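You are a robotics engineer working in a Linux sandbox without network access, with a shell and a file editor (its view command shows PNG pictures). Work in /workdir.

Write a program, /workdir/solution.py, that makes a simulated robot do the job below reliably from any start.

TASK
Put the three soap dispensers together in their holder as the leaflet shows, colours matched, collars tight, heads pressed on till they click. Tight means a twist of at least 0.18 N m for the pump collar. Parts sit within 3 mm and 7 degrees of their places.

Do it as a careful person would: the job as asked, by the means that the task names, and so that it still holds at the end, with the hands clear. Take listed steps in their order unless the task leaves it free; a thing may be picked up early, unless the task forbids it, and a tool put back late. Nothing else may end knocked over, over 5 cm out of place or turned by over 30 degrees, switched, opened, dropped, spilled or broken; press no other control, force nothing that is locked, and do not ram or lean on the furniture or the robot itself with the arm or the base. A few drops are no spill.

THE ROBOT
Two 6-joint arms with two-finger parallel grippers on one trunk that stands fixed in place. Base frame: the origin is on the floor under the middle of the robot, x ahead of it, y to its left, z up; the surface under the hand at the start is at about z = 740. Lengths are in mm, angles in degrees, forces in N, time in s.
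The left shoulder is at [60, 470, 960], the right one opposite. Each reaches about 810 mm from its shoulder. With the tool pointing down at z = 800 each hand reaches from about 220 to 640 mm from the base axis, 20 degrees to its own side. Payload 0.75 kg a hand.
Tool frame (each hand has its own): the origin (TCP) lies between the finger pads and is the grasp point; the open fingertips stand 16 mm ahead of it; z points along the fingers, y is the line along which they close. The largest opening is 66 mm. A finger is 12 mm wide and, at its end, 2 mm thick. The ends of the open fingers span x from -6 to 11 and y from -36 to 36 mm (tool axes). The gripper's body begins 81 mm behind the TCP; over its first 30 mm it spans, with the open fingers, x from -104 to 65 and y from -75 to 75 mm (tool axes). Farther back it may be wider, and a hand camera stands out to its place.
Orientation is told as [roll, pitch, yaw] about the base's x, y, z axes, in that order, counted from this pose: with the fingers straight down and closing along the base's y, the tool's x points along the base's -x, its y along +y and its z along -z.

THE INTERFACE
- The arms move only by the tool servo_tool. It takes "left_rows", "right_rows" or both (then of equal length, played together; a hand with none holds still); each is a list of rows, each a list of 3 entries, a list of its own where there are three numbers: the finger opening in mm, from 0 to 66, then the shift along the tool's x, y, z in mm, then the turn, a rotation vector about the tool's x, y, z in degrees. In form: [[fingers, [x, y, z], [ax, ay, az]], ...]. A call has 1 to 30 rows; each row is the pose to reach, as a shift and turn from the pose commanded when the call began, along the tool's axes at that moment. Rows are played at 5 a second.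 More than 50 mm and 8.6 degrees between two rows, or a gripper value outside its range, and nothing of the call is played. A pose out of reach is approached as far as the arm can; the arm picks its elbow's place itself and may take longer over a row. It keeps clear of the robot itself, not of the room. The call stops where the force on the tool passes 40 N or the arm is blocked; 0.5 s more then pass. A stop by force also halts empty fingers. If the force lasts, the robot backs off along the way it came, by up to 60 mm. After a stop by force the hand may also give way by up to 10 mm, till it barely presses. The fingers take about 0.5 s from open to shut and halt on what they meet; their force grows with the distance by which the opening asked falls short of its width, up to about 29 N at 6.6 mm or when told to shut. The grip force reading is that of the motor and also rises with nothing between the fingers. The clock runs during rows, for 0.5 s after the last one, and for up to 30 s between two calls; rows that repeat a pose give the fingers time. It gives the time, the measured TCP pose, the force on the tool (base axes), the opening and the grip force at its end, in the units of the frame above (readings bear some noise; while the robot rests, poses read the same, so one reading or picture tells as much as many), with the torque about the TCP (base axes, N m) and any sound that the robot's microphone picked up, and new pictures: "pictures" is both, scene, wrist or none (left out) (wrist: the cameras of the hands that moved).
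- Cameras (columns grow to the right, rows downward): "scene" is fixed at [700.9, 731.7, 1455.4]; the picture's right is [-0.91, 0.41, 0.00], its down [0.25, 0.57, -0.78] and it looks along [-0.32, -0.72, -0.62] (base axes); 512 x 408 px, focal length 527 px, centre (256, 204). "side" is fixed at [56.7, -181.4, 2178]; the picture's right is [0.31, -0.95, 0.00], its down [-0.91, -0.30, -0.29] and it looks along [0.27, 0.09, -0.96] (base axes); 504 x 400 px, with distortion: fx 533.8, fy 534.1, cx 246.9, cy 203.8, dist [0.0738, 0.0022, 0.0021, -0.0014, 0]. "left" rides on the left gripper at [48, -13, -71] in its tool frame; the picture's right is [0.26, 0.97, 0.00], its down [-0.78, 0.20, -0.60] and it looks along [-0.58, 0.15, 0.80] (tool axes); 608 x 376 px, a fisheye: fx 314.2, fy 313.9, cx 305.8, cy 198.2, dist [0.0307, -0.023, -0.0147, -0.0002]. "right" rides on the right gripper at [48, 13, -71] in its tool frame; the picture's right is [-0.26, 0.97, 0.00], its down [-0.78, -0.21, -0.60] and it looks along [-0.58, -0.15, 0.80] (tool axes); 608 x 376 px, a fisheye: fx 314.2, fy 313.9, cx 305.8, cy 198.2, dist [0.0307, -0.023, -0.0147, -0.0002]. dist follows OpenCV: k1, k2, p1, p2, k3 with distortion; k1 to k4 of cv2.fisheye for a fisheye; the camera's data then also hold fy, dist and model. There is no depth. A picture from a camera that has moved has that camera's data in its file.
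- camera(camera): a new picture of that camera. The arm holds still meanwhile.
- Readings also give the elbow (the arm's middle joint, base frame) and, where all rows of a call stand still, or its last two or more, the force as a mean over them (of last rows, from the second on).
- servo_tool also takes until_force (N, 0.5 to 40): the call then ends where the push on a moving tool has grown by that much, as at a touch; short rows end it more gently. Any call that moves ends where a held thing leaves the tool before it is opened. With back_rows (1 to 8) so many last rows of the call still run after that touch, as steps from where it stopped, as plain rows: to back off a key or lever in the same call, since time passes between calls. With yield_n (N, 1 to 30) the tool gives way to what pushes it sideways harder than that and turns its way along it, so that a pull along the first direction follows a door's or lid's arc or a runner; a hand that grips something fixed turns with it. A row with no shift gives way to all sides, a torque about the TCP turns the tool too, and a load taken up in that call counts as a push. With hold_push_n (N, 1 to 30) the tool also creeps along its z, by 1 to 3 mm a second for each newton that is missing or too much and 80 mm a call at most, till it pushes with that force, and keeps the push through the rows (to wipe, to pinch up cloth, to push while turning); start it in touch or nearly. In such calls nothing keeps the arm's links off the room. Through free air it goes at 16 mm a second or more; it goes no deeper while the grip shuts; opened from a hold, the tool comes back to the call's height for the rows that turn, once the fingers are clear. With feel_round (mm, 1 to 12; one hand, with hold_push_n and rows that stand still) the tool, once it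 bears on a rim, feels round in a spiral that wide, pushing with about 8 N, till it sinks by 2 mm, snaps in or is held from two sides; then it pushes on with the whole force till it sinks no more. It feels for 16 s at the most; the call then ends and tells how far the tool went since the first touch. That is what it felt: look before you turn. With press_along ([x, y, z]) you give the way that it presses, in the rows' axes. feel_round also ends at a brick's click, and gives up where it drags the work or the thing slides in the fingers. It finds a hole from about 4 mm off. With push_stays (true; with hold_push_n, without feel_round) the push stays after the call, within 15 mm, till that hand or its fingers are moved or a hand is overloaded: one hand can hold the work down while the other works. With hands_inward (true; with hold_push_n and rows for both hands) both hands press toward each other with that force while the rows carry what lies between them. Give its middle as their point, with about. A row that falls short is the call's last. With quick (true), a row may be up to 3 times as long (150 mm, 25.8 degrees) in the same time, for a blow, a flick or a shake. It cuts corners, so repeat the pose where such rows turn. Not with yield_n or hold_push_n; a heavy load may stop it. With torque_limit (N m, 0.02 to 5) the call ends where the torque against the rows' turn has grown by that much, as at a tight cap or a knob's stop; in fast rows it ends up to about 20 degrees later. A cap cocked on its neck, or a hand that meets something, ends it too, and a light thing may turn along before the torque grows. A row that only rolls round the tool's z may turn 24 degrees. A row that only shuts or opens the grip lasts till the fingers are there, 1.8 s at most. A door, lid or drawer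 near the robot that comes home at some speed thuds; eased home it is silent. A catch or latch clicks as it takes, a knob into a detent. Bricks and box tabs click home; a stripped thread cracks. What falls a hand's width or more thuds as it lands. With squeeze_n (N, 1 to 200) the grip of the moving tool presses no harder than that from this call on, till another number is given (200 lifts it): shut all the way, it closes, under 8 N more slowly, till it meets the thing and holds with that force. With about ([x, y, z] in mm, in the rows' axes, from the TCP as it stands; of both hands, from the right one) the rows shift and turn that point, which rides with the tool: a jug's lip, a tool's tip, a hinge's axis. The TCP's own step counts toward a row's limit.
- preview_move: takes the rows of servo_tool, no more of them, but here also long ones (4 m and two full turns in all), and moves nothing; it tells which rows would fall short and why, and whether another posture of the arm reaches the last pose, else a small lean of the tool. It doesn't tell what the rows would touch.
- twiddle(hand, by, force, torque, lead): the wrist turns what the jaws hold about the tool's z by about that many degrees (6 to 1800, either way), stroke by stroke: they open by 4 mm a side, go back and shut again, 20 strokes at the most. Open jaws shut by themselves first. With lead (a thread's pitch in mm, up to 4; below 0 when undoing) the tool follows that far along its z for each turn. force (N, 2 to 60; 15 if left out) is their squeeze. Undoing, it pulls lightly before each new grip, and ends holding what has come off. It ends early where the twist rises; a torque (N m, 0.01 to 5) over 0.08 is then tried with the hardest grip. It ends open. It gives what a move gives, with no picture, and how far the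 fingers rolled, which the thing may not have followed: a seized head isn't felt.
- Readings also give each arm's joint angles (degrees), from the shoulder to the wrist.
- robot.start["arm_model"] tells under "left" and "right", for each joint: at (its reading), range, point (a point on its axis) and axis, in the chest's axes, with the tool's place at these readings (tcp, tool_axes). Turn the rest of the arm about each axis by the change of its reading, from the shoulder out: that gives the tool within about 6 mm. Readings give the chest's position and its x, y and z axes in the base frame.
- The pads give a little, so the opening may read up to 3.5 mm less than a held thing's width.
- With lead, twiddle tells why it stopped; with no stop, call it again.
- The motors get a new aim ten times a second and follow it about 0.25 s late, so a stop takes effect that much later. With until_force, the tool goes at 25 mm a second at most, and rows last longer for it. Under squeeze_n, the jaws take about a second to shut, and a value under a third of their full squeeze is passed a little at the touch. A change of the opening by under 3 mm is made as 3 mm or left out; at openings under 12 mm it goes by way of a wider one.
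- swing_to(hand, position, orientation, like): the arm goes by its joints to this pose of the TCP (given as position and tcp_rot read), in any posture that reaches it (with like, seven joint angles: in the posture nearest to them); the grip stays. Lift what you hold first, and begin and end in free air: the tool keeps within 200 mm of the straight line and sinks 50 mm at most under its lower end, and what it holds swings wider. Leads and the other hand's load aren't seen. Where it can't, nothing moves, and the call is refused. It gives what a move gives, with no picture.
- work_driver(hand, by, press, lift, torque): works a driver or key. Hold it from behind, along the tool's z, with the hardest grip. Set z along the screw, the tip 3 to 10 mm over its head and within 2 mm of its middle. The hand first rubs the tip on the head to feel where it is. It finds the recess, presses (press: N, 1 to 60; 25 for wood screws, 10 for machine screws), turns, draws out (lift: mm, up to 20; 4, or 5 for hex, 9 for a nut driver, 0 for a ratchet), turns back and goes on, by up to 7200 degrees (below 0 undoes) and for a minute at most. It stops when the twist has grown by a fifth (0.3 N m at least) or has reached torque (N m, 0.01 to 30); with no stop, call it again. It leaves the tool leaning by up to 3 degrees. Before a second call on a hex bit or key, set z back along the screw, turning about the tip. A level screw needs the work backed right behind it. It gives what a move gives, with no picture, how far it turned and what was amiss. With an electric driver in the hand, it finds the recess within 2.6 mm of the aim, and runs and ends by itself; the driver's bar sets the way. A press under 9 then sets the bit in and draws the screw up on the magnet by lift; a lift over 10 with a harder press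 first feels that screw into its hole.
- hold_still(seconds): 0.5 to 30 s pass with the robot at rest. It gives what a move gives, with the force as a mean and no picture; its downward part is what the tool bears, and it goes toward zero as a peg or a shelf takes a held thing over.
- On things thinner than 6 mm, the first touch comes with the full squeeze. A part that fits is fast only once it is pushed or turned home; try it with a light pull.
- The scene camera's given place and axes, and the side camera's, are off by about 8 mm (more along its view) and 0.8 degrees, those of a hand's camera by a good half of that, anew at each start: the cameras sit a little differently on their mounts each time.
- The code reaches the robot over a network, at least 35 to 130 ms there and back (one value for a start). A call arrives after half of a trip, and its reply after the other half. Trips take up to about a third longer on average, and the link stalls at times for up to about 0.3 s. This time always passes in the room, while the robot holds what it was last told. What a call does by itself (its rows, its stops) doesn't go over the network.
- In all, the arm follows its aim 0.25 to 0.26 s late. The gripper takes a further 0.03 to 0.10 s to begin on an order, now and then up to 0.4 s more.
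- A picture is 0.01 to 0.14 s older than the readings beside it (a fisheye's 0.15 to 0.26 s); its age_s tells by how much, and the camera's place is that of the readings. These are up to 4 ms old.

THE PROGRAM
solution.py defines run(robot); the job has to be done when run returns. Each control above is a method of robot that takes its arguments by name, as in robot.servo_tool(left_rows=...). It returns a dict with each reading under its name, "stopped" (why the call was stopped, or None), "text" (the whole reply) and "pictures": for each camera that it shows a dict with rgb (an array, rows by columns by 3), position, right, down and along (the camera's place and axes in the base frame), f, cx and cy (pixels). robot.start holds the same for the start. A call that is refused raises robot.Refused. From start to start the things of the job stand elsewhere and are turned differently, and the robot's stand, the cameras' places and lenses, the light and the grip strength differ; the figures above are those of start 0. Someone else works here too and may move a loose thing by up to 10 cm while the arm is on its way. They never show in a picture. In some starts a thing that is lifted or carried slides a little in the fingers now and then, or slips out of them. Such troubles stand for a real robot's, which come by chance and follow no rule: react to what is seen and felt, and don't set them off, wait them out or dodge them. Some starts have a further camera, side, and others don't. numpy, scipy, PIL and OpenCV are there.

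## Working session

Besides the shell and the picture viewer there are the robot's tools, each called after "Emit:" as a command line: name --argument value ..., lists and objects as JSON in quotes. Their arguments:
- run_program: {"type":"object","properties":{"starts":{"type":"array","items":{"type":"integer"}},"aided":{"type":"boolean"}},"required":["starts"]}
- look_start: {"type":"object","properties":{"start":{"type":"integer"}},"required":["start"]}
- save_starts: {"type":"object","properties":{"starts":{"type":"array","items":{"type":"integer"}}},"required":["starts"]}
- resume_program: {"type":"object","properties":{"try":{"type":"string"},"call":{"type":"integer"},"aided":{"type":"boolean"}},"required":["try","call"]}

Start 0 reads:
clock: 0.0
left_position: [329.3, 129.6, 989.2]
left_tcp_rot: [1.0, 0.8, 0.0]
left_wrist_force: [-0.4, 0.8, 0.3]
left_torque: [0.03, -0.01, -0.02]
left_gripper_width: 65.9
left_grasp_force: 0.0
left_joint angles: [51.7, 16.4, 0.0, 81.7, 0.0, 83.2, 51.6]
left_elbow: [147.8, 358.9, 1231.0]
right_position: [368.9, -194.9, 1029.8]
right_tcp_rot: [-0.7, 0.9, 0.4]
right_wrist_force: [0.9, 0.2, -0.6]
right_torque: [-0.02, 0.0, 0.04]
right_gripper_width: 65.9
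right_grasp_force: 0.0
right_joint angles: [41.7, 11.4, 0.0, 81.0, 0.1, 88.8, 41.2]
right_elbow: [147.9, -392.1, 1241.9]
chest position: [-0.0, 0.1, 960.3]
chest axes: [[1.0, 0.0004, 0.0], [-0.0004, 1.0, 0.0], [0.0, 0.0, 1.0]]
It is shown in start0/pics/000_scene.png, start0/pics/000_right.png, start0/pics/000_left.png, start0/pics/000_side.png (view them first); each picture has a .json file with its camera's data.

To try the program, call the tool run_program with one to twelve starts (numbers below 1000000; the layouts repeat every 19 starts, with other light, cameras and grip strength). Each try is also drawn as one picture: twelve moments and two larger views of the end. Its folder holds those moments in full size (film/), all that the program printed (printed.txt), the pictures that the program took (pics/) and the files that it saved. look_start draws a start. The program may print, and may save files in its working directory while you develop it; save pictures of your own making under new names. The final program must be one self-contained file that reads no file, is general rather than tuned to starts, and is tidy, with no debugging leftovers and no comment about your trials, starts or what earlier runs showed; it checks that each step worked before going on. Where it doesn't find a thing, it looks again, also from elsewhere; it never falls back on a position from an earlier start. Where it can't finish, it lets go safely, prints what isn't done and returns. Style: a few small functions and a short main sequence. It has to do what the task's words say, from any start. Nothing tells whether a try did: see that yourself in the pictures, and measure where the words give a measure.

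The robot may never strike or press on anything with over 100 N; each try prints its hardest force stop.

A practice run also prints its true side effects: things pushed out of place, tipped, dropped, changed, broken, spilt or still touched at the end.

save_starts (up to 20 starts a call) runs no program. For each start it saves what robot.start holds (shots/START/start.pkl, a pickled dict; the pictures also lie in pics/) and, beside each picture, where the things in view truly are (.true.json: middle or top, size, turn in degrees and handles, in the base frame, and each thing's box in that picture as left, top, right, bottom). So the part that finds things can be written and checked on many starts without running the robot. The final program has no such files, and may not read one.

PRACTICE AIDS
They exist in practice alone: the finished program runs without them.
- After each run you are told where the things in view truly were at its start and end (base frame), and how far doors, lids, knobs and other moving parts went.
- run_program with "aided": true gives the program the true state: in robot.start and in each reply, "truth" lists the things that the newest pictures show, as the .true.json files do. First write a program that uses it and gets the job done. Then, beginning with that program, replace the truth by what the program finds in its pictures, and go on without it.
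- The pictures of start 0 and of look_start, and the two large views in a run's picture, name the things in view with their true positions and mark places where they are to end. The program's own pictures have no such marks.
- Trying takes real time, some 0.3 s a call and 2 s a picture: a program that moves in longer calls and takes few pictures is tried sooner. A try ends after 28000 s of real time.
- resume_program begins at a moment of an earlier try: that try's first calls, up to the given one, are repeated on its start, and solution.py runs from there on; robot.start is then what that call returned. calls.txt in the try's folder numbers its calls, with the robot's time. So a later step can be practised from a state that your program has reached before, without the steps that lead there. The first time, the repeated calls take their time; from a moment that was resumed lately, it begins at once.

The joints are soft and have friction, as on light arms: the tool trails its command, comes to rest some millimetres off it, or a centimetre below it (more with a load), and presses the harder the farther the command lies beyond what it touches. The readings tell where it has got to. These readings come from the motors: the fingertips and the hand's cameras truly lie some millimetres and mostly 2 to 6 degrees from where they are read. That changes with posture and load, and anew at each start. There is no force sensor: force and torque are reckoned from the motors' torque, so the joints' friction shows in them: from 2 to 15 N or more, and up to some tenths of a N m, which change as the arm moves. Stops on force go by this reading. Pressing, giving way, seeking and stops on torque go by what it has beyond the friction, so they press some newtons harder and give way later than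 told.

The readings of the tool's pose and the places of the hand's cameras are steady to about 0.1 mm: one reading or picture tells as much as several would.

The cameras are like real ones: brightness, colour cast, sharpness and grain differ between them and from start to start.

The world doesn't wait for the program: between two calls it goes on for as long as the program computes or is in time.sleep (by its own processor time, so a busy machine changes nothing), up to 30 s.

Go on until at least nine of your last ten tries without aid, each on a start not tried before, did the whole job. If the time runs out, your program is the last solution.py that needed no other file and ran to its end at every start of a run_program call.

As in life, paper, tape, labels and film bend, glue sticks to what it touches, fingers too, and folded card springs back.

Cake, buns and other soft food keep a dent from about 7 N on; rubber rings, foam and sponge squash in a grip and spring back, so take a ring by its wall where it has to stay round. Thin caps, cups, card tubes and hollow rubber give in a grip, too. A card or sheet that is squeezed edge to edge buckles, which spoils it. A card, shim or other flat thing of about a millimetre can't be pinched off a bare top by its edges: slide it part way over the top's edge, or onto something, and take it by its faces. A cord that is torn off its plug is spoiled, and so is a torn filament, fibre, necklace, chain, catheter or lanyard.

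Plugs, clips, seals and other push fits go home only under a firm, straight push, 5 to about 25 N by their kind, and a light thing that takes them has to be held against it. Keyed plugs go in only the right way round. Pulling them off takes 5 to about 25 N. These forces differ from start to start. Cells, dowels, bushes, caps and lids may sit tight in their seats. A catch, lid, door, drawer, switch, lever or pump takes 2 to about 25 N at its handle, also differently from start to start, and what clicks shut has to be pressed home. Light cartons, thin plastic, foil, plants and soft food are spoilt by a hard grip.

```bash
cd /workdir && ls -laR . | head -50 && for f in start0/pics/*.json; do echo $f; cat $f; echo; done; nproc; python3 -V
```

```text
.:
total 16
drwxr-xr-x  4 agent agent 4096 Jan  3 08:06 .
drwxr-xr-x 22 root  root  4096 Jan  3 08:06 ..
drwxr-xr-x  2 agent agent 4096 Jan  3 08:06 pics
drwxr-xr-x  3 agent agent 4096 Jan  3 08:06 start0

./pics:
total 8
drwxr-xr-x 2 agent agent 4096 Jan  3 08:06 .
drwxr-xr-x 4 agent agent 4096 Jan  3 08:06 ..

./start0:
total 12
drwxr-xr-x 3 agent agent 4096 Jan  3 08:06 .
drwxr-xr-x 4 agent agent 4096 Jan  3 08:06 ..
drwxr-xr-x 2 agent agent 4096 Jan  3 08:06 pics

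./start0/pics:
total 1168
drwxr-xr-x 2 agent agent   4096 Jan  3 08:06 .
drwxr-xr-x 3 agent agent   4096 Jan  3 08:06 ..
-rw-r--r-- 1 agent agent    272 Jan  1  1970 000_left.json
-rw-r--r-- 1 agent agent 325875 Jan  1  1970 000_left.png
-rw-r--r-- 1 agent agent    275 Jan  1  1970 000_right.json
-rw-r--r-- 1 agent agent 272997 Jan  1  1970 000_right.png
-rw-r--r-- 1 agent agent    195 Jan  1  1970 000_scene.json
-rw-r--r-- 1 agent agent 289592 Jan  1  1970 000_scene.png
-rw-r--r-- 1 agent agent    272 Jan  1  1970 000_side.json
-rw-r--r-- 1 agent agent 278435 Jan  1  1970 000_side.png
start0/pics/000_left.json
{"position": [282.4, 115.8, 1060.1], "right": [-0.2555, 0.9666, 0.0219], "down": [0.7835, 0.1937, 0.5905], "along": [0.5665, 0.168, -0.8068], "f": 314.2, "cx": 305.8, "cy": 198.2, "fy": 313.9, "dist": [0.0307, -0.023, -0.0147, -0.0002], "model": "fisheye", "age_s": 0.181}
start0/pics/000_right.json
{"position": [321.5, -180.9, 1101.7], "right": [0.2485, 0.9685, -0.015], "down": [0.7863, -0.1926, 0.5871], "along": [0.5657, -0.1578, -0.8094], "f": 314.2, "cx": 305.8, "cy": 198.2, "fy": 313.9, "dist": [0.0307, -0.023, -0.0147, -0.0002], "model": "fisheye", "age_s": 0.195}
start0/pics/000_scene.json
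{"position": [700.9, 731.7, 1455.4], "right": [-0.9123, 0.4095, 0.0], "down": [0.2542, 0.5664, -0.7839], "along": [-0.321, -0.7152, -0.6209], "f": 527.3, "cx": 256.0, "cy": 204.0, "age_s": 0.034}
start0/pics/000_side.json
{"position": [56.7, -181.4, 2178.0], "right": [0.3092, -0.951, 0.0], "down": [-0.9105, -0.296, -0.2888], "along": [0.2746, 0.0893, -0.9574], "f": 533.8, "cx": 246.9, "cy": 203.8, "fy": 534.1, "dist": [0.0738, 0.0022, 0.0021, -0.0014, 0], "model": "radial", "age_s": 0.038}
2
Python 3.13.15
```

View /workdir/start0/pics/000_scene.png

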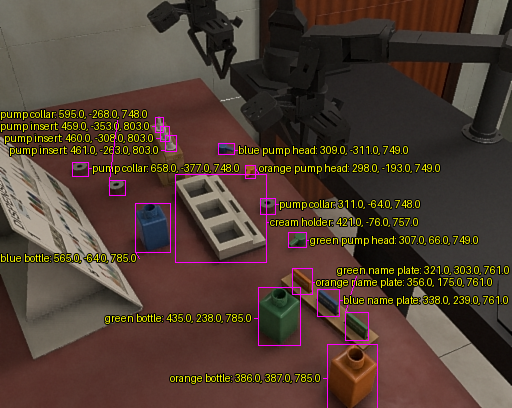

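View /workdir/start0/pics/000_right.png

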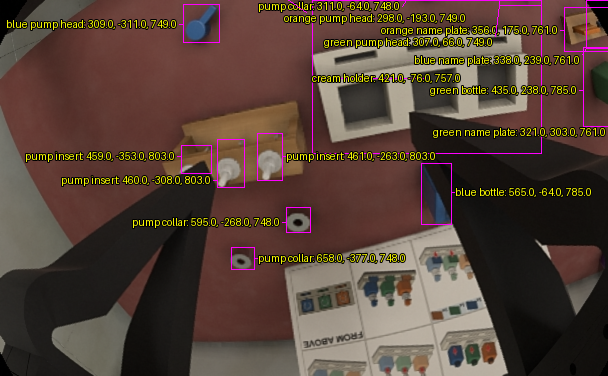

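View /workdir/start0/pics/000_left.png

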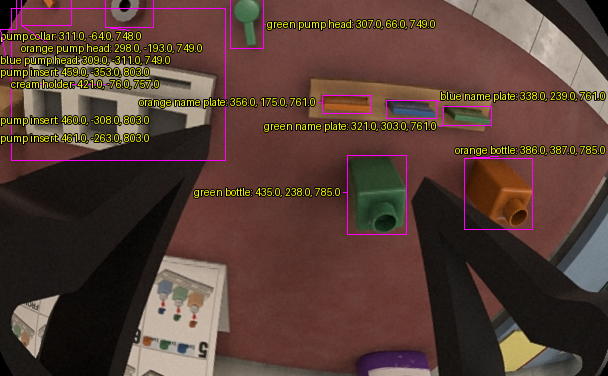

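View /workdir/start0/pics/000_side.png

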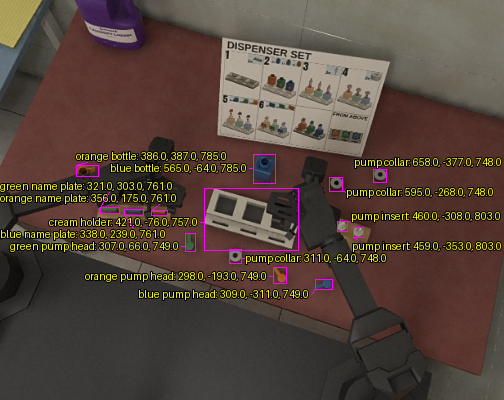

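Emit:
save_starts --starts '[0,1,2,3,4,5,6,7,8,9,10,11,12,13,14,15,16,17,18,19]'

```text
shots/0: start.pkl, pics/000_scene.true.json, pics/000_right.true.json, pics/000_left.true.json, pics/000_side.true.json
shots/1: start.pkl, pics/000_scene.true.json, pics/000_right.true.json, pics/000_left.true.json, pics/000_side.true.json
shots/2: start.pkl, pics/000_scene.true.json, pics/000_right.true.json, pics/000_left.true.json, pics/000_side.true.json
shots/3: start.pkl, pics/000_scene.true.json, pics/000_right.true.json, pics/000_left.true.json, pics/000_side.true.json
shots/4: start.pkl, pics/000_scene.true.json, pics/000_right.true.json, pics/000_left.true.json, pics/000_side.true.json
shots/5: start.pkl, pics/000_scene.true.json, pics/000_right.true.json, pics/000_left.true.json, pics/000_side.true.json
shots/6: start.pkl, pics/000_scene.true.json, pics/000_right.true.json, pics/000_left.true.json, pics/000_side.true.json
shots/7: start.pkl, pics/000_scene.true.json, pics/000_right.true.json, pics/000_left.true.json, pics/000_side.true.json
shots/8: start.pkl, pics/000_scene.true.json, pics/000_right.true.json, pics/000_left.true.json, pics/000_side.true.json
shots/9: start.pkl, pics/000_scene.true.json, pics/000_right.true.json, pics/000_left.true.json, pics/000_side.true.json
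shots/10: start.pkl, pics/000_scene.true.json, pics/000_right.true.json, pics/000_left.true.json, pics/000_side.true.json
shots/11: start.pkl, pics/000_scene.true.json, pics/000_right.true.json, pics/000_left.true.json, pics/000_side.true.json
shots/12: start.pkl, pics/000_scene.true.json, pics/000_right.true.json, pics/000_left.true.json, pics/000_side.true.json
shots/13: start.pkl, pics/000_scene.true.json, pics/000_right.true.json, pics/000_left.true.json, pics/000_side.true.json
shots/14: start.pkl, pics/000_scene.true.json, pics/000_right.true.json, pics/000_left.true.json, pics/000_side.true.json
shots/15: start.pkl, pics/000_scene.true.json, pics/000_right.true.json, pics/000_left.true.json, pics/000_side.true.json
shots/16: start.pkl, pics/000_scene.true.json, pics/000_right.true.json, pics/000_left.true.json, pics/000_side.true.json
shots/17: start.pkl, pics/000_scene.true.json, pics/000_right.true.json, pics/000_left.true.json, pics/000_side.true.json
shots/18: start.pkl, pics/000_scene.true.json, pics/000_right.true.json, pics/000_left.true.json, pics/000_side.true.json
shots/19: start.pkl, pics/000_scene.true.json, pics/000_right.true.json, pics/000_left.true.json, pics/000_side.true.json
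```

```bash
cd /workdir && ls -la shots/0 shots/0/pics && cat shots/0/pics/000_scene.true.json && python3 -c "
import pickle
d=pickle.load(open('shots/0/start.pkl','rb'))
for k,v in d.items():
    if k=='pictures':
        for c,p in v.items(): print(c,{a:(b if a!='rgb' else b.shape) for a,b in p.items()})
    else: print(k,':',v)
"; pip list 2>/dev/null; free -g
```

```text
shots/0:
total 2560
drwxr-xr-x  3 agent agent    4096 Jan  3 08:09 .
drwxr-xr-x 22 agent agent    4096 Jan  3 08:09 ..
drwxr-xr-x  2 agent agent    4096 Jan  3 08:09 pics
-rw-r--r--  1 agent agent 2608462 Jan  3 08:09 start.pkl

shots/0/pics:
total 1148
drwxr-xr-x 2 agent agent   4096 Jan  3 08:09 .
drwxr-xr-x 3 agent agent   4096 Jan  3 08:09 ..
-rw-r--r-- 1 agent agent    272 Jan  1  1970 000_left.json
-rw-r--r-- 1 agent agent 321763 Jan  1  1970 000_left.png
-rw-r--r-- 1 agent agent   2681 Jan  1  1970 000_left.true.json
-rw-r--r-- 1 agent agent    275 Jan  1  1970 000_right.json
-rw-r--r-- 1 agent agent 257987 Jan  1  1970 000_right.png
-rw-r--r-- 1 agent agent   2735 Jan  1  1970 000_right.true.json
-rw-r--r-- 1 agent agent    195 Jan  1  1970 000_scene.json
-rw-r--r-- 1 agent agent 277617 Jan  1  1970 000_scene.png
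-rw-r--r-- 1 agent agent   2781 Jan  1  1970 000_scene.true.json
-rw-r--r-- 1 agent agent    272 Jan  1  1970 000_side.json
-rw-r--r-- 1 agent agent 270792 Jan  1  1970 000_side.png
-rw-r--r-- 1 agent agent   2723 Jan  1  1970 000_side.true.json
{"time_s": 0.0, "things": [{"name": "cream holder", "centre": [421.0, -76.0, 757.0], "size": [250.0, 100.0, 34.0], "yaw": -88.0, "tilt": 0, "foot_top_z": [740.0, 774.0], "box": [175, 174, 266, 262]}, {"name": "orange bottle", "centre": [386.0, 387.0, 785.0], "size": [50.0, 50.0, 90.0], "yaw": -75.0, "tilt": 0, "foot_top_z": [740.0, 830.0], "box": [327, 344, 377, 408]}, {"name": "pump insert", "centre": [461.0, -263.0, 803.0], "size": [25.0, 25.0, 102.0], "yaw": 88.0, "tilt": 0, "foot_top_z": [752.0, 854.0], "box": [165, 135, 176, 151]}, {"name": "orange name plate", "centre": [356.0, 175.0, 761.0], "size": [44.0, 6.0, 34.0], "yaw": -75.0, "tilt": 0, "foot_top_z": [744.0, 778.0], "box": [292, 268, 312, 294]}, {"name": "green bottle", "centre": [435.0, 238.0, 785.0], "size": [50.0, 50.0, 90.0], "yaw": -67.0, "tilt": 0, "foot_top_z": [740.0, 830.0], "box": [258, 287, 300, 345]}, {"name": "pump insert", "centre": [460.0, -308.0, 803.0], "size": [25.0, 25.0, 102.0], "yaw": 88.0, "tilt": 0, "foot_top_z": [752.0, 854.0], "box": [160, 126, 169, 141]}, {"name": "green name plate", "centre": [321.0, 303.0, 761.0], "size": [44.0, 6.0, 34.0], "yaw": -75.0, "tilt": 0, "foot_top_z": [744.0, 778.0], "box": [345, 312, 368, 340]}, {"name": "blue bottle", "centre": [565.0, -64.0, 785.0], "size": [50.0, 50.0, 90.0], "yaw": 1.0, "tilt": 0, "foot_top_z": [740.0, 830.0], "box": [135, 203, 170, 252]}, {"name": "pump insert", "centre": [459.0, -353.0, 803.0], "size": [25.0, 25.0, 102.0], "yaw": 88.0, "tilt": 0, "foot_top_z": [752.0, 854.0], "box": [155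, 117, 163, 132]}, {"name": "blue name plate", "centre": [338.0, 239.0, 761.0], "size": [44.0, 6.0, 34.0], "yaw": -75.0, "tilt": 0, "foot_top_z": [744.0, 778.0], "box": [317, 289, 339, 316]}, {"name": "pump collar", "centre": [311.0, -64.0, 748.0], "size": [33.0, 33.0, 17.0], "yaw": -111.0, "tilt": 0, "foot_top_z": [740.0, 757.0], "box": [260, 198, 275, 214]}, {"name": "orange pump head", "centre": [298.0, -193.0, 749.0], "size": [24.0, 46.0, 19.0], "yaw": 143.0, "tilt": 0, "foot_top_z": [740.0, 759.0], "box": [245, 165, 255, 178]}, {"name": "pump collar", "centre": [658.0, -377.0, 748.0], "size": [33.0, 33.0, 17.0], "yaw": 178.0, "tilt": 0, "foot_top_z": [740.0, 757.0], "box": [72, 162, 88, 176]}, {"name": "green pump head", "centre": [307.0, 66.0, 749.0], "size": [24.0, 46.0, 19.0], "yaw": 112.0, "tilt": 0, "foot_top_z": [740.0, 759.0], "box": [288, 232, 306, 247]}, {"name": "pump collar", "centre": [595.0, -268.0, 748.0], "size": [33.0, 33.0, 17.0], "yaw": -99.0, "tilt": 0, "foot_top_z": [740.0, 757.0], "box": [109, 180, 125, 195]}, {"name": "blue pump head", "centre": [309.0, -311.0, 749.0], "size": [24.0, 46.0, 19.0], "yaw": -146.0, "tilt": 0, "foot_top_z": [740.0, 759.0], "box": [218, 143, 234, 154]}]}stopped : None
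text : clock: 0.0
left_position: [329.3, 129.6, 989.2]
left_tcp_rot: [1.0, 0.8, 0.0]
left_wrist_force: [-0.4, 0.8, 0.3]
left_torque: [0.03, -0.01, -0.02]
left_gripper_width: 65.9
left_grasp_force: 0.0
left_joint angles: [51.7, 16.4, 0.0, 81.7, 0.0, 83.2, 51.6]
left_elbow: [147.8, 358.9, 1231.0]
right_position: [368.9, -194.9, 1029.8]
right_tcp_rot: [-0.7, 0.9, 0.4]
right_wrist_force: [0.9, 0.2, -0.6]
right_torque: [-0.02, 0.0, 0.04]
right_gripper_width: 65.9
right_grasp_force: 0.0
right_joint angles: [41.7, 11.4, 0.0, 81.0, 0.1, 88.8, 41.2]
right_elbow: [147.9, -392.1, 1241.9]
chest position: [-0.0, 0.1, 960.3]
chest axes: [[1.0, 0.0004, 0.0], [-0.0004, 1.0, 0.0], [0.0, 0.0, 1.0]]
clock : 0.0
left_position : [329.3, 129.6, 989.2]
left_tcp_rot : [1.0, 0.8, 0.0]
left_wrist_force : [-0.4, 0.8, 0.3]
left_torque : [0.03, -0.01, -0.02]
left_gripper_width : 65.9
left_grasp_force : 0.0
left_joint angles : [51.7, 16.4, 0.0, 81.7, 0.0, 83.2, 51.6]
left_elbow : [147.8, 358.9, 1231.0]
right_position : [368.9, -194.9, 1029.8]
right_tcp_rot : [-0.7, 0.9, 0.4]
right_wrist_force : [0.9, 0.2, -0.6]
right_torque : [-0.02, 0.0, 0.04]
right_gripper_width : 65.9
right_grasp_force : 0.0
right_joint angles : [41.7, 11.4, 0.0, 81.0, 0.1, 88.8, 41.2]
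right_elbow : [147.9, -392.1, 1241.9]
chest position : [-0.0, 0.1, 960.3]
chest axes : [[1.0, 0.0004, 0.0], [-0.0004, 1.0, 0.0], [0.0, 0.0, 1.0]]
scene {'position': array([ 700.9,  731.7, 1455.4]), 'right': array([-0.9123,  0.4095,  0.    ]), 'down': array([ 0.2542,  0.5664, -0.7839]), 'along': array([-0.321 , -0.7152, -0.6209]), 'f': 527.3, 'cx': 256.0, 'cy': 204.0, 'age_s': 0.034, 'rgb': (408, 512, 3)}
right {'position': array([ 321.5, -180.9, 1101.7]), 'right': array([ 0.2485,  0.9685, -0.015 ]), 'down': array([ 0.7863, -0.1926,  0.5871]), 'along': array([ 0.5657, -0.1578, -0.8094]), 'f': 314.2, 'cx': 305.8, 'cy': 198.2, 'fy': 313.9, 'dist': array([ 0.0307, -0.023 , -0.0147, -0.0002]), 'model': 'fisheye', 'age_s': 0.195, 'rgb': (376, 608, 3)}
left {'position': array([ 282.4,  115.8, 1060.1]), 'right': array([-0.2555,  0.9666,  0.0219]), 'down': array([0.7835, 0.1937, 0.5905]), 'along': array([ 0.5665,  0.168 , -0.8068]), 'f': 314.2, 'cx': 305.8, 'cy': 198.2, 'fy': 313.9, 'dist': array([ 0.0307, -0.023 , -0.0147, -0.0002]), 'model': 'fisheye', 'age_s': 0.181, 'rgb': (376, 608, 3)}
side {'position': array([  56.7, -181.4, 2178. ]), 'right': array([ 0.3092, -0.951 ,  0.    ]), 'down': array([-0.9105, -0.296 , -0.2888]), 'along': array([ 0.2746,  0.0893, -0.9574]), 'f': 533.8, 'cx': 246.9, 'cy': 203.8, 'fy': 534.1, 'dist': array([ 0.0738,  0.0022,  0.0021, -0.0014,  0.    ]), 'model': 'radial', 'age_s': 0.038, 'rgb': (400, 504, 3)}
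arm_model : {'left': {'at': [51.68, 16.41, 0.0, 81.69, 0.01, 83.23, 51.57], 'range': [[-175.0, 175.0], [-104.0, 70.0], [0.0, 0.0], [2.0, 178.0], [-175.0, 175.0], [-105.0, 126.0], [-175.0, 175.0]], 'point': [[60.0, 470.0, -48.1], [60.0, 470.0, 0.0], [60.0, 470.0, 0.0], [148.0, 358.7, 271.0], [270.7, 203.3, 242.8], [332.1, 125.7, 228.7], [330.6, 127.6, 124.0]], 'axis': [[0.0, 0.0, -1.0], [0.7846, 0.6201, 0.0], [0.0, 0.0, 0.0], [0.7846, 0.6201, 0.0], [-0.6139, 0.7767, 0.1409], [0.7845, 0.6201, -0.0001], [0.0145, -0.0182, 0.9997]], 'slides': [False, False, False, False, False, False, False], 'tcp': [329.3, 129.3, 29.0], 'tool_axes': [[-0.9999, 0.001, 0.0138], [0.0012, 0.9998, 0.0182], [-0.0137, 0.0182, -0.9997]]}, 'right': {'at': [41.65, 11.44, 0.0, 80.99, 0.1, 88.77, 41.22], 'range': [[-175.0, 175.0], [-104.0, 70.0], [0.0, 0.0], [2.0, 178.0], [-175.0, 175.0], [-105.0, 126.0], [-175.0, 175.0]], 'point': [[60.0, -470.0, -48.0], [60.0, -470.0, 0.0], [60.0, -470.0, 0.0], [148.1, -391.7, 282.2], [297.4, -258.9, 273.7], [372.0, -192.5, 269.5], [370.3, -193.8, 164.8]], 'axis': [[0.0, 0.0, 1.0], [-0.6646, 0.7472, 0.0], [0.0, 0.0, 0.0], [-0.6646, 0.7472, 0.0], [0.7465, 0.664, -0.0424], [-0.6646, 0.7472, 0.0017], [-0.0168, -0.0127, -0.9998]], 'slides': [False, False, False, False, False, False, False], 'tcp': [368.8, -195.0, 69.8], 'tool_axes': [[-0.9998, -0.0067, 0.0161], [-0.0069, 0.9999, -0.0126], [-0.016, -0.0127, -0.9998]]}}
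               total        used        free      shared  buff/cache   available
Mem:               3           0           3           0           0           3
Swap:              0           0           0
```

```bash
cd /workdir && mkdir -p dev v && cat > dev/mont.py <<'E'
import sys
from PIL import Image, ImageDraw
def mont(files,out,cols=4,scale=1.0,labels=None):
    ims=[Image.open(f).convert('RGB') if isinstance(f,str) else Image.fromarray(f) for f in files]
    ims=[i.resize((int(i.width*scale),int(i.height*scale)),Image.LANCZOS) for i in ims]
    w=max(i.width for i in ims);h=max(i.height for i in ims)
    rows=(len(ims)+cols-1)//cols
    M=Image.new('RGB',(w*cols,h*rows))
    for k,i in enumerate(ims):
        M.paste(i,((k%cols)*w,(k//cols)*h))
        l=labels[k] if labels else (files[k] if isinstance(files[k],str) else str(k))
        ImageDraw.Draw(M).text(((k%cols)*w+3,(k//cols)*h+3),str(l)[-40:],fill=(255,255,0))
    M.save(out)
if __name__=='__main__':
    mont(sys.argv[4:],sys.argv[1],int(sys.argv[2]),float(sys.argv[3]))
E
python3 dev/mont.py v/a.png 4 1 shots/{0,1,2,3,4,5,6,7,8,9,10,11}/pics/000_scene.png
python3 dev/mont.py v/b.png 4 1 shots/{0,1,2,3,4,5,6,7,8,9,10,11}/pics/000_side.png
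python3 dev/mont.py v/c.png 4 1 shots/{12,13,14,15,16,17,18,19}/pics/000_{scene,side}.png
python3 - <<'E'
import json,glob,pickle
for s in range(20):
    T={}
    for c in ['scene','side','left','right']:
        for t in json.load(open(f'shots/{s}/pics/000_{c}.true.json'))['things']:
            T[(t['name'],tuple(t['centre']))]=t
    d=pickle.load(open(f'shots/{s}/start.pkl','rb'))
    print('==',s,len(T),d['chest position'],d['left_position'],d['right_position'],d['pictures']['scene']['position'],d['pictures']['side']['position'])
    print('; '.join(f"{k[0]} {list(map(int,k[1]))} {int(T[k]['yaw'])}" for k in sorted(T)))
    print(set((k[0].split()[-1],tuple(T[k]['size'])) for k in T))
E
```

```text
== 0 16 [-0.0, 0.1, 960.3] [329.3, 129.6, 989.2] [368.9, -194.9, 1029.8] [ 700.9  731.7 1455.4] [  56.7 -181.4 2178. ]
blue bottle [565, -64, 785] 1; blue name plate [338, 239, 761] -75; blue pump head [309, -311, 749] -146; cream holder [421, -76, 757] -88; green bottle [435, 238, 785] -67; green name plate [321, 303, 761] -75; green pump head [307, 66, 749] 112; orange bottle [386, 387, 785] -75; orange name plate [356, 175, 761] -75; orange pump head [298, -193, 749] 143; pump collar [311, -64, 748] -111; pump collar [595, -268, 748] -99; pump collar [658, -377, 748] 178; pump insert [459, -353, 803] 88; pump insert [460, -308, 803] 88; pump insert [461, -263, 803] 88
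{('collar', (33.0, 33.0, 17.0)), ('plate', (44.0, 6.0, 34.0)), ('insert', (25.0, 25.0, 102.0)), ('holder', (250.0, 100.0, 34.0)), ('bottle', (50.0, 50.0, 90.0)), ('head', (24.0, 46.0, 19.0))}
== 1 16 [0.0, 0.2, 960.0] [331.6, 122.6, 1052.6] [305.3, -178.4, 1086.3] [ 324.2 1195.3 1952.9] [ 511.5 -243.4 1830.8]
blue bottle [538, 231, 785] -82; blue name plate [350, 192, 761] -94; blue pump head [280, -224, 749] 97; cream holder [500, -125, 757] 78; green bottle [459, 78, 785] -8; green name plate [356, 258, 761] -94; green pump head [342, -9, 749] 92; orange bottle [455, 263, 785] -67; orange name plate [345, 127, 761] -94; orange pump head [271, -155, 749] -2; pump collar [264, -322, 748] 180; pump collar [310, -521, 748] -143; pump collar [351, -243, 748] -83; pump insert [532, -309, 803] 94; pump insert [535, -354, 803] 94; pump insert [538, -399, 803] 94
{('collar', (33.0, 33.0, 17.0)), ('plate', (44.0, 6.0, 34.0)), ('insert', (25.0, 25.0, 102.0)), ('holder', (250.0, 100.0, 34.0)), ('bottle', (50.0, 50.0, 90.0)), ('head', (24.0, 46.0, 19.0))}
== 2 16 [0.1, 0.2, 959.9] [351.6, 226.5, 1062.6] [331.4, -120.6, 1042.2] [ 760.9 -427.1 1578.6] [  12.2   79.6 2118.2]
blue bottle [487, 275, 785] 163; blue name plate [377, 240, 761] -108; blue pump head [304, -38, 749] 22; cream holder [410, -69, 757] -92; green bottle [458, 412, 785] -123; green name plate [398, 303, 761] -108; green pump head [327, -239, 749] 159; orange bottle [583, 168, 785] -177; orange name plate [357, 178, 761] -108; orange pump head [270, -169, 749] -139; pump collar [307, -366, 748] 36; pump collar [392, -332, 748] 155; pump collar [519, -114, 748] -68; pump insert [484, -358, 803] 57; pump insert [509, -320, 803] 57; pump insert [533, -282, 803] 57
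{('collar', (33.0, 33.0, 17.0)), ('plate', (44.0, 6.0, 34.0)), ('insert', (25.0, 25.0, 102.0)), ('holder', (250.0, 100.0, 34.0)), ('bottle', (50.0, 50.0, 90.0)), ('head', (24.0, 46.0, 19.0))}
== 3 16 [-0.0, 0.0, 959.9] [421.5, 290.1, 1004.6] [274.7, -89.5, 1057.7] [ 822.8 -351.1 1587.1] [ 249.9 -217.8 1751.9]
blue bottle [572, 330, 785] 57; blue name plate [421, 268, 761] -102; blue pump head [342, -234, 749] 111; cream holder [502, -61, 757] -172; green bottle [598, 110, 785] 30; green name plate [435, 332, 761] -102; green pump head [392, -165, 749] -62; orange bottle [321, 231, 785] 115; orange name plate [408, 203, 761] -102; orange pump head [375, -369, 749] -153; pump collar [328, -142, 748] 96; pump collar [410, -244, 748] 47; pump collar [596, -165, 748] 176; pump insert [502, -344, 803] 78; pump insert [511, -300, 803] 78; pump insert [520, -256, 803] 78
{('collar', (33.0, 33.0, 17.0)), ('plate', (44.0, 6.0, 34.0)), ('insert', (25.0, 25.0, 102.0)), ('holder', (250.0, 100.0, 34.0)), ('bottle', (50.0, 50.0, 90.0)), ('head', (24.0, 46.0, 19.0))}
== 4 16 [-0.2, 0.0, 960.1] [425.0, 295.0, 987.3] [348.0, -42.9, 954.3] [ 836.2  951.5 1593.8] [ 105.9 -197.8 2136.5]
blue bottle [305, 309, 785] 154; blue name plate [386, 275, 761] -92; blue pump head [375, -179, 749] 54; cream holder [472, 11, 757] -93; green bottle [545, 274, 785] 38; green name plate [389, 341, 761] -92; green pump head [590, -410, 749] -24; orange bottle [598, 33, 785] 133; orange name plate [384, 209, 761] -92; orange pump head [630, -234, 749] -111; pump collar [324, 14, 748] -155; pump collar [383, -300, 748] -171; pump collar [622, -60, 748] 61; pump insert [484, -268, 803] 67; pump insert [501, -226, 803] 67; pump insert [519, -185, 803] 67
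{('collar', (33.0, 33.0, 17.0)), ('plate', (44.0, 6.0, 34.0)), ('insert', (25.0, 25.0, 102.0)), ('holder', (250.0, 100.0, 34.0)), ('bottle', (50.0, 50.0, 90.0)), ('head', (24.0, 46.0, 19.0))}
== 5 16 [0.1, -0.1, 960.0] [365.8, 202.5, 1038.0] [276.2, -83.9, 1078.2] [ 493.5 -654.2 1524.3] [ 271.1  -21.8 1759.6]
blue bottle [511, 47, 785] -111; blue name plate [423, 211, 761] -109; blue pump head [403, -298, 749] -154; cream holder [412, -72, 757] -1; green bottle [586, 275, 785] 37; green name plate [445, 274, 761] -109; green pump head [557, -203, 749] -46; orange bottle [611, -19, 785] -88; orange name plate [401, 149, 761] -109; orange pump head [323, -248, 749] 136; pump collar [380, 47, 748] -48; pump collar [454, -398, 748] -100; pump collar [455, -200, 748] 5; pump insert [590, -294, 803] 106; pump insert [602, -337, 803] 106; pump insert [615, -380, 803] 106
{('collar', (33.0, 33.0, 17.0)), ('plate', (44.0, 6.0, 34.0)), ('insert', (25.0, 25.0, 102.0)), ('holder', (250.0, 100.0, 34.0)), ('bottle', (50.0, 50.0, 90.0)), ('head', (24.0, 46.0, 19.0))}
== 6 16 [-0.0, 0.2, 959.8] [336.4, 109.0, 1047.6] [456.4, -338.4, 1002.2] [ 851.1  486.6 1596.9] [  35.  -201.1 1834.7]
blue bottle [550, 203, 785] -172; blue name plate [331, 177, 761] -77; blue pump head [395, -360, 749] 87; cream holder [509, -95, 757] -119; green bottle [418, 368, 785] 10; green name plate [316, 242, 761] -77; green pump head [399, -425, 749] 173; orange bottle [477, 108, 785] 19; orange name plate [346, 113, 761] -77; orange pump head [366, -298, 749] -137; pump collar [391, -504, 748] -27; pump collar [454, -412, 748] 128; pump collar [468, -508, 748] -119; pump insert [557, -377, 803] 87; pump insert [560, -332, 803] 87; pump insert [563, -287, 803] 87
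{('collar', (33.0, 33.0, 17.0)), ('plate', (44.0, 6.0, 34.0)), ('insert', (25.0, 25.0, 102.0)), ('holder', (250.0, 100.0, 34.0)), ('bottle', (50.0, 50.0, 90.0)), ('head', (24.0, 46.0, 19.0))}
== 7 16 [-0.1, 0.3, 960.0] [337.7, 104.5, 1012.4] [311.7, -167.5, 1059.2] [ 259.8 -733.4 1632.3] [ 596.8  135.8 1832.2]
blue bottle [571, 129, 785] 34; blue name plate [450, 179, 761] -112; blue pump head [593, -229, 749] -22; cream holder [347, -103, 757] -79; green bottle [543, -38, 785] -13; green name plate [475, 240, 761] -112; green pump head [396, -301, 749] -31; orange bottle [411, 340, 785] 54; orange name plate [426, 117, 761] -112; orange pump head [431, -525, 749] 91; pump collar [277, -464, 748] 99; pump collar [506, -246, 748] -44; pump collar [518, -124, 748] 109; pump insert [478, -346, 803] 96; pump insert [482, -390, 803] 96; pump insert [487, -435, 803] 96
{('collar', (33.0, 33.0, 17.0)), ('plate', (44.0, 6.0, 34.0)), ('insert', (25.0, 25.0, 102.0)), ('holder', (250.0, 100.0, 34.0)), ('bottle', (50.0, 50.0, 90.0)), ('head', (24.0, 46.0, 19.0))}
== 8 16 [0.0, -0.0, 959.9] [351.8, -4.4, 955.0] [353.2, -391.3, 1063.2] [ 816.2 -736.8 1394. ] [ 194.4  -28.4 1852.2]
blue bottle [481, 325, 785] 134; blue name plate [277, 46, 761] -97; blue pump head [361, -472, 749] 135; cream holder [415, -134, 757] -105; green bottle [525, 88, 785] -89; green name plate [285, 112, 761] -97; green pump head [573, -296, 749] 27; orange bottle [579, -143, 785] 111; orange name plate [269, -19, 761] -97; orange pump head [307, -411, 749] -80; pump collar [291, -229, 748] 26; pump collar [452, -476, 748] -90; pump collar [664, -384, 748] 5; pump insert [456, -411, 803] 87; pump insert [458, -366, 803] 87; pump insert [460, -321, 803] 87
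{('collar', (33.0, 33.0, 17.0)), ('plate', (44.0, 6.0, 34.0)), ('insert', (25.0, 25.0, 102.0)), ('holder', (250.0, 100.0, 34.0)), ('bottle', (50.0, 50.0, 90.0)), ('head', (24.0, 46.0, 19.0))}
== 9 16 [-0.1, -0.2, 960.0] [349.2, 230.5, 1039.8] [347.4, -53.3, 992.7] [ 748.5 1078.8 1534.1] [ 200.4 -213.6 1778.5]
blue bottle [615, 138, 785] -14; blue name plate [312, 306, 761] -110; blue pump head [332, -359, 749] 104; cream holder [454, -17, 757] -88; green bottle [512, 457, 785] 142; green name plate [335, 368, 761] -110; green pump head [322, 108, 749] 146; orange bottle [553, 316, 785] -133; orange name plate [289, 244, 761] -110; orange pump head [347, 23, 749] 116; pump collar [339, -111, 748] 65; pump collar [381, 161, 748] -5; pump collar [569, -75, 748] -50; pump insert [483, -292, 803] 75; pump insert [495, -249, 803] 75; pump insert [507, -205, 803] 75
{('collar', (33.0, 33.0, 17.0)), ('plate', (44.0, 6.0, 34.0)), ('insert', (25.0, 25.0, 102.0)), ('holder', (250.0, 100.0, 34.0)), ('bottle', (50.0, 50.0, 90.0)), ('head', (24.0, 46.0, 19.0))}
== 10 16 [-0.1, 0.0, 960.0] [327.7, 131.9, 987.8] [275.4, -86.4, 1080.6] [ 110.5 -694.2 1527.4] [ 489.2   73.  1782.9]
blue bottle [570, -18, 785] 165; blue name plate [429, 233, 761] -77; blue pump head [522, -281, 749] -57; cream holder [458, -46, 757] -92; green bottle [603, 225, 785] 24; green name plate [414, 297, 761] -77; green pump head [345, -368, 749] 64; orange bottle [305, -29, 785] -105; orange name plate [443, 168, 761] -77; orange pump head [311, -489, 749] 93; pump collar [309, -291, 748] -143; pump collar [340, -222, 748] 65; pump collar [343, -155, 748] -123; pump insert [429, -289, 803] 96; pump insert [433, -333, 803] 96; pump insert [438, -378, 803] 96
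{('collar', (33.0, 33.0, 17.0)), ('plate', (44.0, 6.0, 34.0)), ('insert', (25.0, 25.0, 102.0)), ('holder', (250.0, 100.0, 34.0)), ('bottle', (50.0, 50.0, 90.0)), ('head', (24.0, 46.0, 19.0))}
== 11 16 [0.0, -0.1, 960.0] [370.8, 191.6, 1012.2] [343.2, -77.9, 990.9] [ 134.8  637.8 1719.2] [ -34.3  -49.4 2200.7]
blue bottle [298, 455, 785] -12; blue name plate [308, 196, 761] -99; blue pump head [690, -285, 749] 24; cream holder [509, 85, 757] -112; green bottle [507, 383, 785] 62; green name plate [319, 261, 761] -99; green pump head [369, -177, 749] -123; orange bottle [426, 293, 785] -143; orange name plate [298, 131, 761] -99; orange pump head [278, -259, 749] -154; pump collar [271, -161, 748] 21; pump collar [347, -274, 748] -29; pump collar [577, -169, 748] 28; pump insert [466, -143, 803] 106; pump insert [479, -186, 803] 106; pump insert [491, -230, 803] 106
{('collar', (33.0, 33.0, 17.0)), ('plate', (44.0, 6.0, 34.0)), ('insert', (25.0, 25.0, 102.0)), ('holder', (250.0, 100.0, 34.0)), ('bottle', (50.0, 50.0, 90.0)), ('head', (24.0, 46.0, 19.0))}
== 12 16 [-0.0, 0.1, 959.9] [374.8, 185.1, 998.1] [332.1, -116.3, 996.5] [ 481.3  641.4 1628.9] [ 180.4 -299.8 1795.6]
blue bottle [340, 106, 785] 47; blue name plate [327, 289, 761] -91; blue pump head [744, -273, 749] 177; cream holder [489, 23, 757] -88; green bottle [636, 433, 785] 145; green name plate [327, 355, 761] -91; green pump head [610, -76, 749] -34; orange bottle [532, 261, 785] 53; orange name plate [326, 223, 761] -91; orange pump head [416, -367, 749] 179; pump collar [407, -191, 748] -26; pump collar [415, -274, 748] 163; pump collar [523, -437, 748] -33; pump insert [498, -198, 803] 100; pump insert [506, -243, 803] 100; pump insert [514, -287, 803] 100
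{('collar', (33.0, 33.0, 17.0)), ('plate', (44.0, 6.0, 34.0)), ('insert', (25.0, 25.0, 102.0)), ('holder', (250.0, 100.0, 34.0)), ('bottle', (50.0, 50.0, 90.0)), ('head', (24.0, 46.0, 19.0))}
== 13 16 [0.1, 0.1, 959.9] [310.3, 171.1, 1070.1] [337.7, -100.2, 1031.1] [  25.8 -445.4 1659.4] [ 725.4  -46.9 1782. ]
blue bottle [497, 125, 785] 49; blue name plate [395, 241, 761] -92; blue pump head [522, -115, 749] 74; cream holder [356, -34, 757] 99; green bottle [561, 295, 785] 128; green name plate [398, 307, 761] -92; green pump head [542, -376, 749] 65; orange bottle [516, -15, 785] 120; orange name plate [392, 175, 761] -92; orange pump head [590, -436, 749] -8; pump collar [336, -409, 748] -173; pump collar [586, -241, 748] -110; pump collar [603, -81, 748] -118; pump insert [422, -346, 803] 82; pump insert [428, -302, 803] 82; pump insert [435, -257, 803] 82
{('collar', (33.0, 33.0, 17.0)), ('plate', (44.0, 6.0, 34.0)), ('insert', (25.0, 25.0, 102.0)), ('holder', (250.0, 100.0, 34.0)), ('bottle', (50.0, 50.0, 90.0)), ('head', (24.0, 46.0, 19.0))}
== 14 16 [-0.1, 0.0, 960.0] [347.3, 232.7, 1083.3] [350.0, -21.9, 983.0] [ 293.5  989.1 1696.7] [ 495.   110.4 1820.3]
blue bottle [617, -9, 785] -4; blue name plate [480, 327, 761] -98; blue pump head [339, -26, 749] -124; cream holder [482, 20, 757] -85; green bottle [703, 360, 785] 110; green name plate [489, 392, 761] -98; green pump head [593, -107, 749] -126; orange bottle [614, 79, 785] -146; orange name plate [471, 261, 761] -98; orange pump head [311, -363, 749] 4; pump collar [384, -170, 748] 119; pump collar [588, -276, 748] 46; pump collar [613, -344, 748] -63; pump insert [479, -163, 803] 100; pump insert [486, -208, 803] 100; pump insert [494, -252, 803] 100
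{('collar', (33.0, 33.0, 17.0)), ('plate', (44.0, 6.0, 34.0)), ('insert', (25.0, 25.0, 102.0)), ('holder', (250.0, 100.0, 34.0)), ('bottle', (50.0, 50.0, 90.0)), ('head', (24.0, 46.0, 19.0))}
== 15 16 [-0.0, 0.0, 959.9] [394.6, 210.3, 997.6] [338.5, -97.3, 986.9] [ 831.2 -421.8 1579.6] [  50.1   44.6 2128.5]
blue bottle [330, -41, 785] 14; blue name plate [384, 259, 761] -89; blue pump head [626, -293, 749] -46; cream holder [432, 74, 757] 174; green bottle [573, 230, 785] 79; green name plate [383, 325, 761] -89; green pump head [411, -30, 749] -112; orange bottle [516, 388, 785] -10; orange name plate [385, 193, 761] -89; orange pump head [375, -210, 749] -136; pump collar [393, -112, 748] -119; pump collar [616, -68, 748] -62; pump collar [621, 52, 748] 3; pump insert [478, -267, 803] 73; pump insert [492, -224, 803] 73; pump insert [505, -181, 803] 73
{('collar', (33.0, 33.0, 17.0)), ('plate', (44.0, 6.0, 34.0)), ('insert', (25.0, 25.0, 102.0)), ('holder', (250.0, 100.0, 34.0)), ('bottle', (50.0, 50.0, 90.0)), ('head', (24.0, 46.0, 19.0))}
== 16 16 [-0.0, -0.1, 960.0] [331.1, 122.4, 1031.9] [393.9, -132.4, 956.7] [ 495.8  913.4 1536.8] [  21.1 -342.6 2122.2]
blue bottle [479, 79, 785] -92; blue name plate [405, 157, 761] -84; blue pump head [418, -248, 749] -88; cream holder [464, -107, 757] -15; green bottle [504, 201, 785] -46; green name plate [398, 223, 761] -84; green pump head [362, -253, 749] -6; orange bottle [578, 92, 785] 118; orange name plate [412, 92, 761] -84; orange pump head [379, -334, 749] 84; pump collar [293, -34, 748] -110; pump collar [295, -247, 748] -178; pump collar [448, -579, 748] -48; pump insert [490, -335, 803] 103; pump insert [500, -379, 803] 103; pump insert [509, -423, 803] 103
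{('collar', (33.0, 33.0, 17.0)), ('plate', (44.0, 6.0, 34.0)), ('insert', (25.0, 25.0, 102.0)), ('holder', (250.0, 100.0, 34.0)), ('bottle', (50.0, 50.0, 90.0)), ('head', (24.0, 46.0, 19.0))}
== 17 16 [0.0, -0.0, 959.9] [396.2, 128.9, 956.7] [355.1, -219.6, 982.4] [ 736.2  670.8 1349.6] [-892.8 1303.9 1941.2]
blue bottle [645, 129, 785] 114; blue name plate [420, 281, 761] -72; blue pump head [368, -453, 749] -60; cream holder [417, -82, 757] -55; green bottle [578, 13, 785] 74; green name plate [399, 344, 761] -72; green pump head [342, -276, 749] -10; orange bottle [526, 323, 785] 79; orange name plate [440, 218, 761] -72; orange pump head [455, -391, 749] 53; pump collar [392, -386, 748] -112; pump collar [423, -259, 748] -42; pump collar [609, -406, 748] -101; pump insert [533, -306, 803] 92; pump insert [534, -351, 803] 92; pump insert [536, -396, 803] 92
{('collar', (33.0, 33.0, 17.0)), ('plate', (44.0, 6.0, 34.0)), ('insert', (25.0, 25.0, 102.0)), ('holder', (250.0, 100.0, 34.0)), ('bottle', (50.0, 50.0, 90.0)), ('head', (24.0, 46.0, 19.0))}
== 18 16 [0.2, -0.1, 960.0] [337.1, 105.7, 1009.7] [370.9, -189.8, 981.8] [ 809.1  441.4 1648.3] [-1.8000e+00 -2.4500e+01  2.2131e+03]
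blue bottle [482, 235, 785] -115; blue name plate [310, 146, 761] -98; blue pump head [328, -232, 749] 80; cream holder [498, -95, 757] 122; green bottle [398, 314, 785] -95; green name plate [319, 212, 761] -98; green pump head [294, -65, 749] -101; orange bottle [594, 357, 785] -21; orange name plate [301, 81, 761] -98; orange pump head [287, -122, 749] 119; pump collar [273, -433, 748] 133; pump collar [346, -290, 748] 24; pump collar [626, -427, 748] -23; pump insert [443, -293, 803] 109; pump insert [458, -335, 803] 109; pump insert [473, -378, 803] 109
{('collar', (33.0, 33.0, 17.0)), ('plate', (44.0, 6.0, 34.0)), ('insert', (25.0, 25.0, 102.0)), ('holder', (250.0, 100.0, 34.0)), ('bottle', (50.0, 50.0, 90.0)), ('head', (24.0, 46.0, 19.0))}
== 19 16 [0.1, -0.1, 959.9] [318.9, 154.9, 1025.9] [269.4, -103.6, 1075.7] [ 601.2  552.3 1678.8] [  50.5 -363.  2136. ]
blue bottle [565, -64, 785] 1; blue name plate [339, 239, 761] -75; blue pump head [309, -311, 749] -146; cream holder [421, -77, 757] -88; green bottle [435, 238, 785] -67; green name plate [321, 303, 761] -75; green pump head [307, 66, 749] 112; orange bottle [386, 387, 785] -75; orange name plate [356, 175, 761] -75; orange pump head [298, -193, 749] 143; pump collar [311, -64, 748] -111; pump collar [595, -268, 748] -99; pump collar [658, -378, 748] 178; pump insert [458, -353, 803] 88; pump insert [460, -308, 803] 88; pump insert [461, -263, 803] 88
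{('collar', (33.0, 33.0, 17.0)), ('plate', (44.0, 6.0, 34.0)), ('insert', (25.0, 25.0, 102.0)), ('holder', (250.0, 100.0, 34.0)), ('bottle', (50.0, 50.0, 90.0)), ('head', (24.0, 46.0, 19.0))}
```

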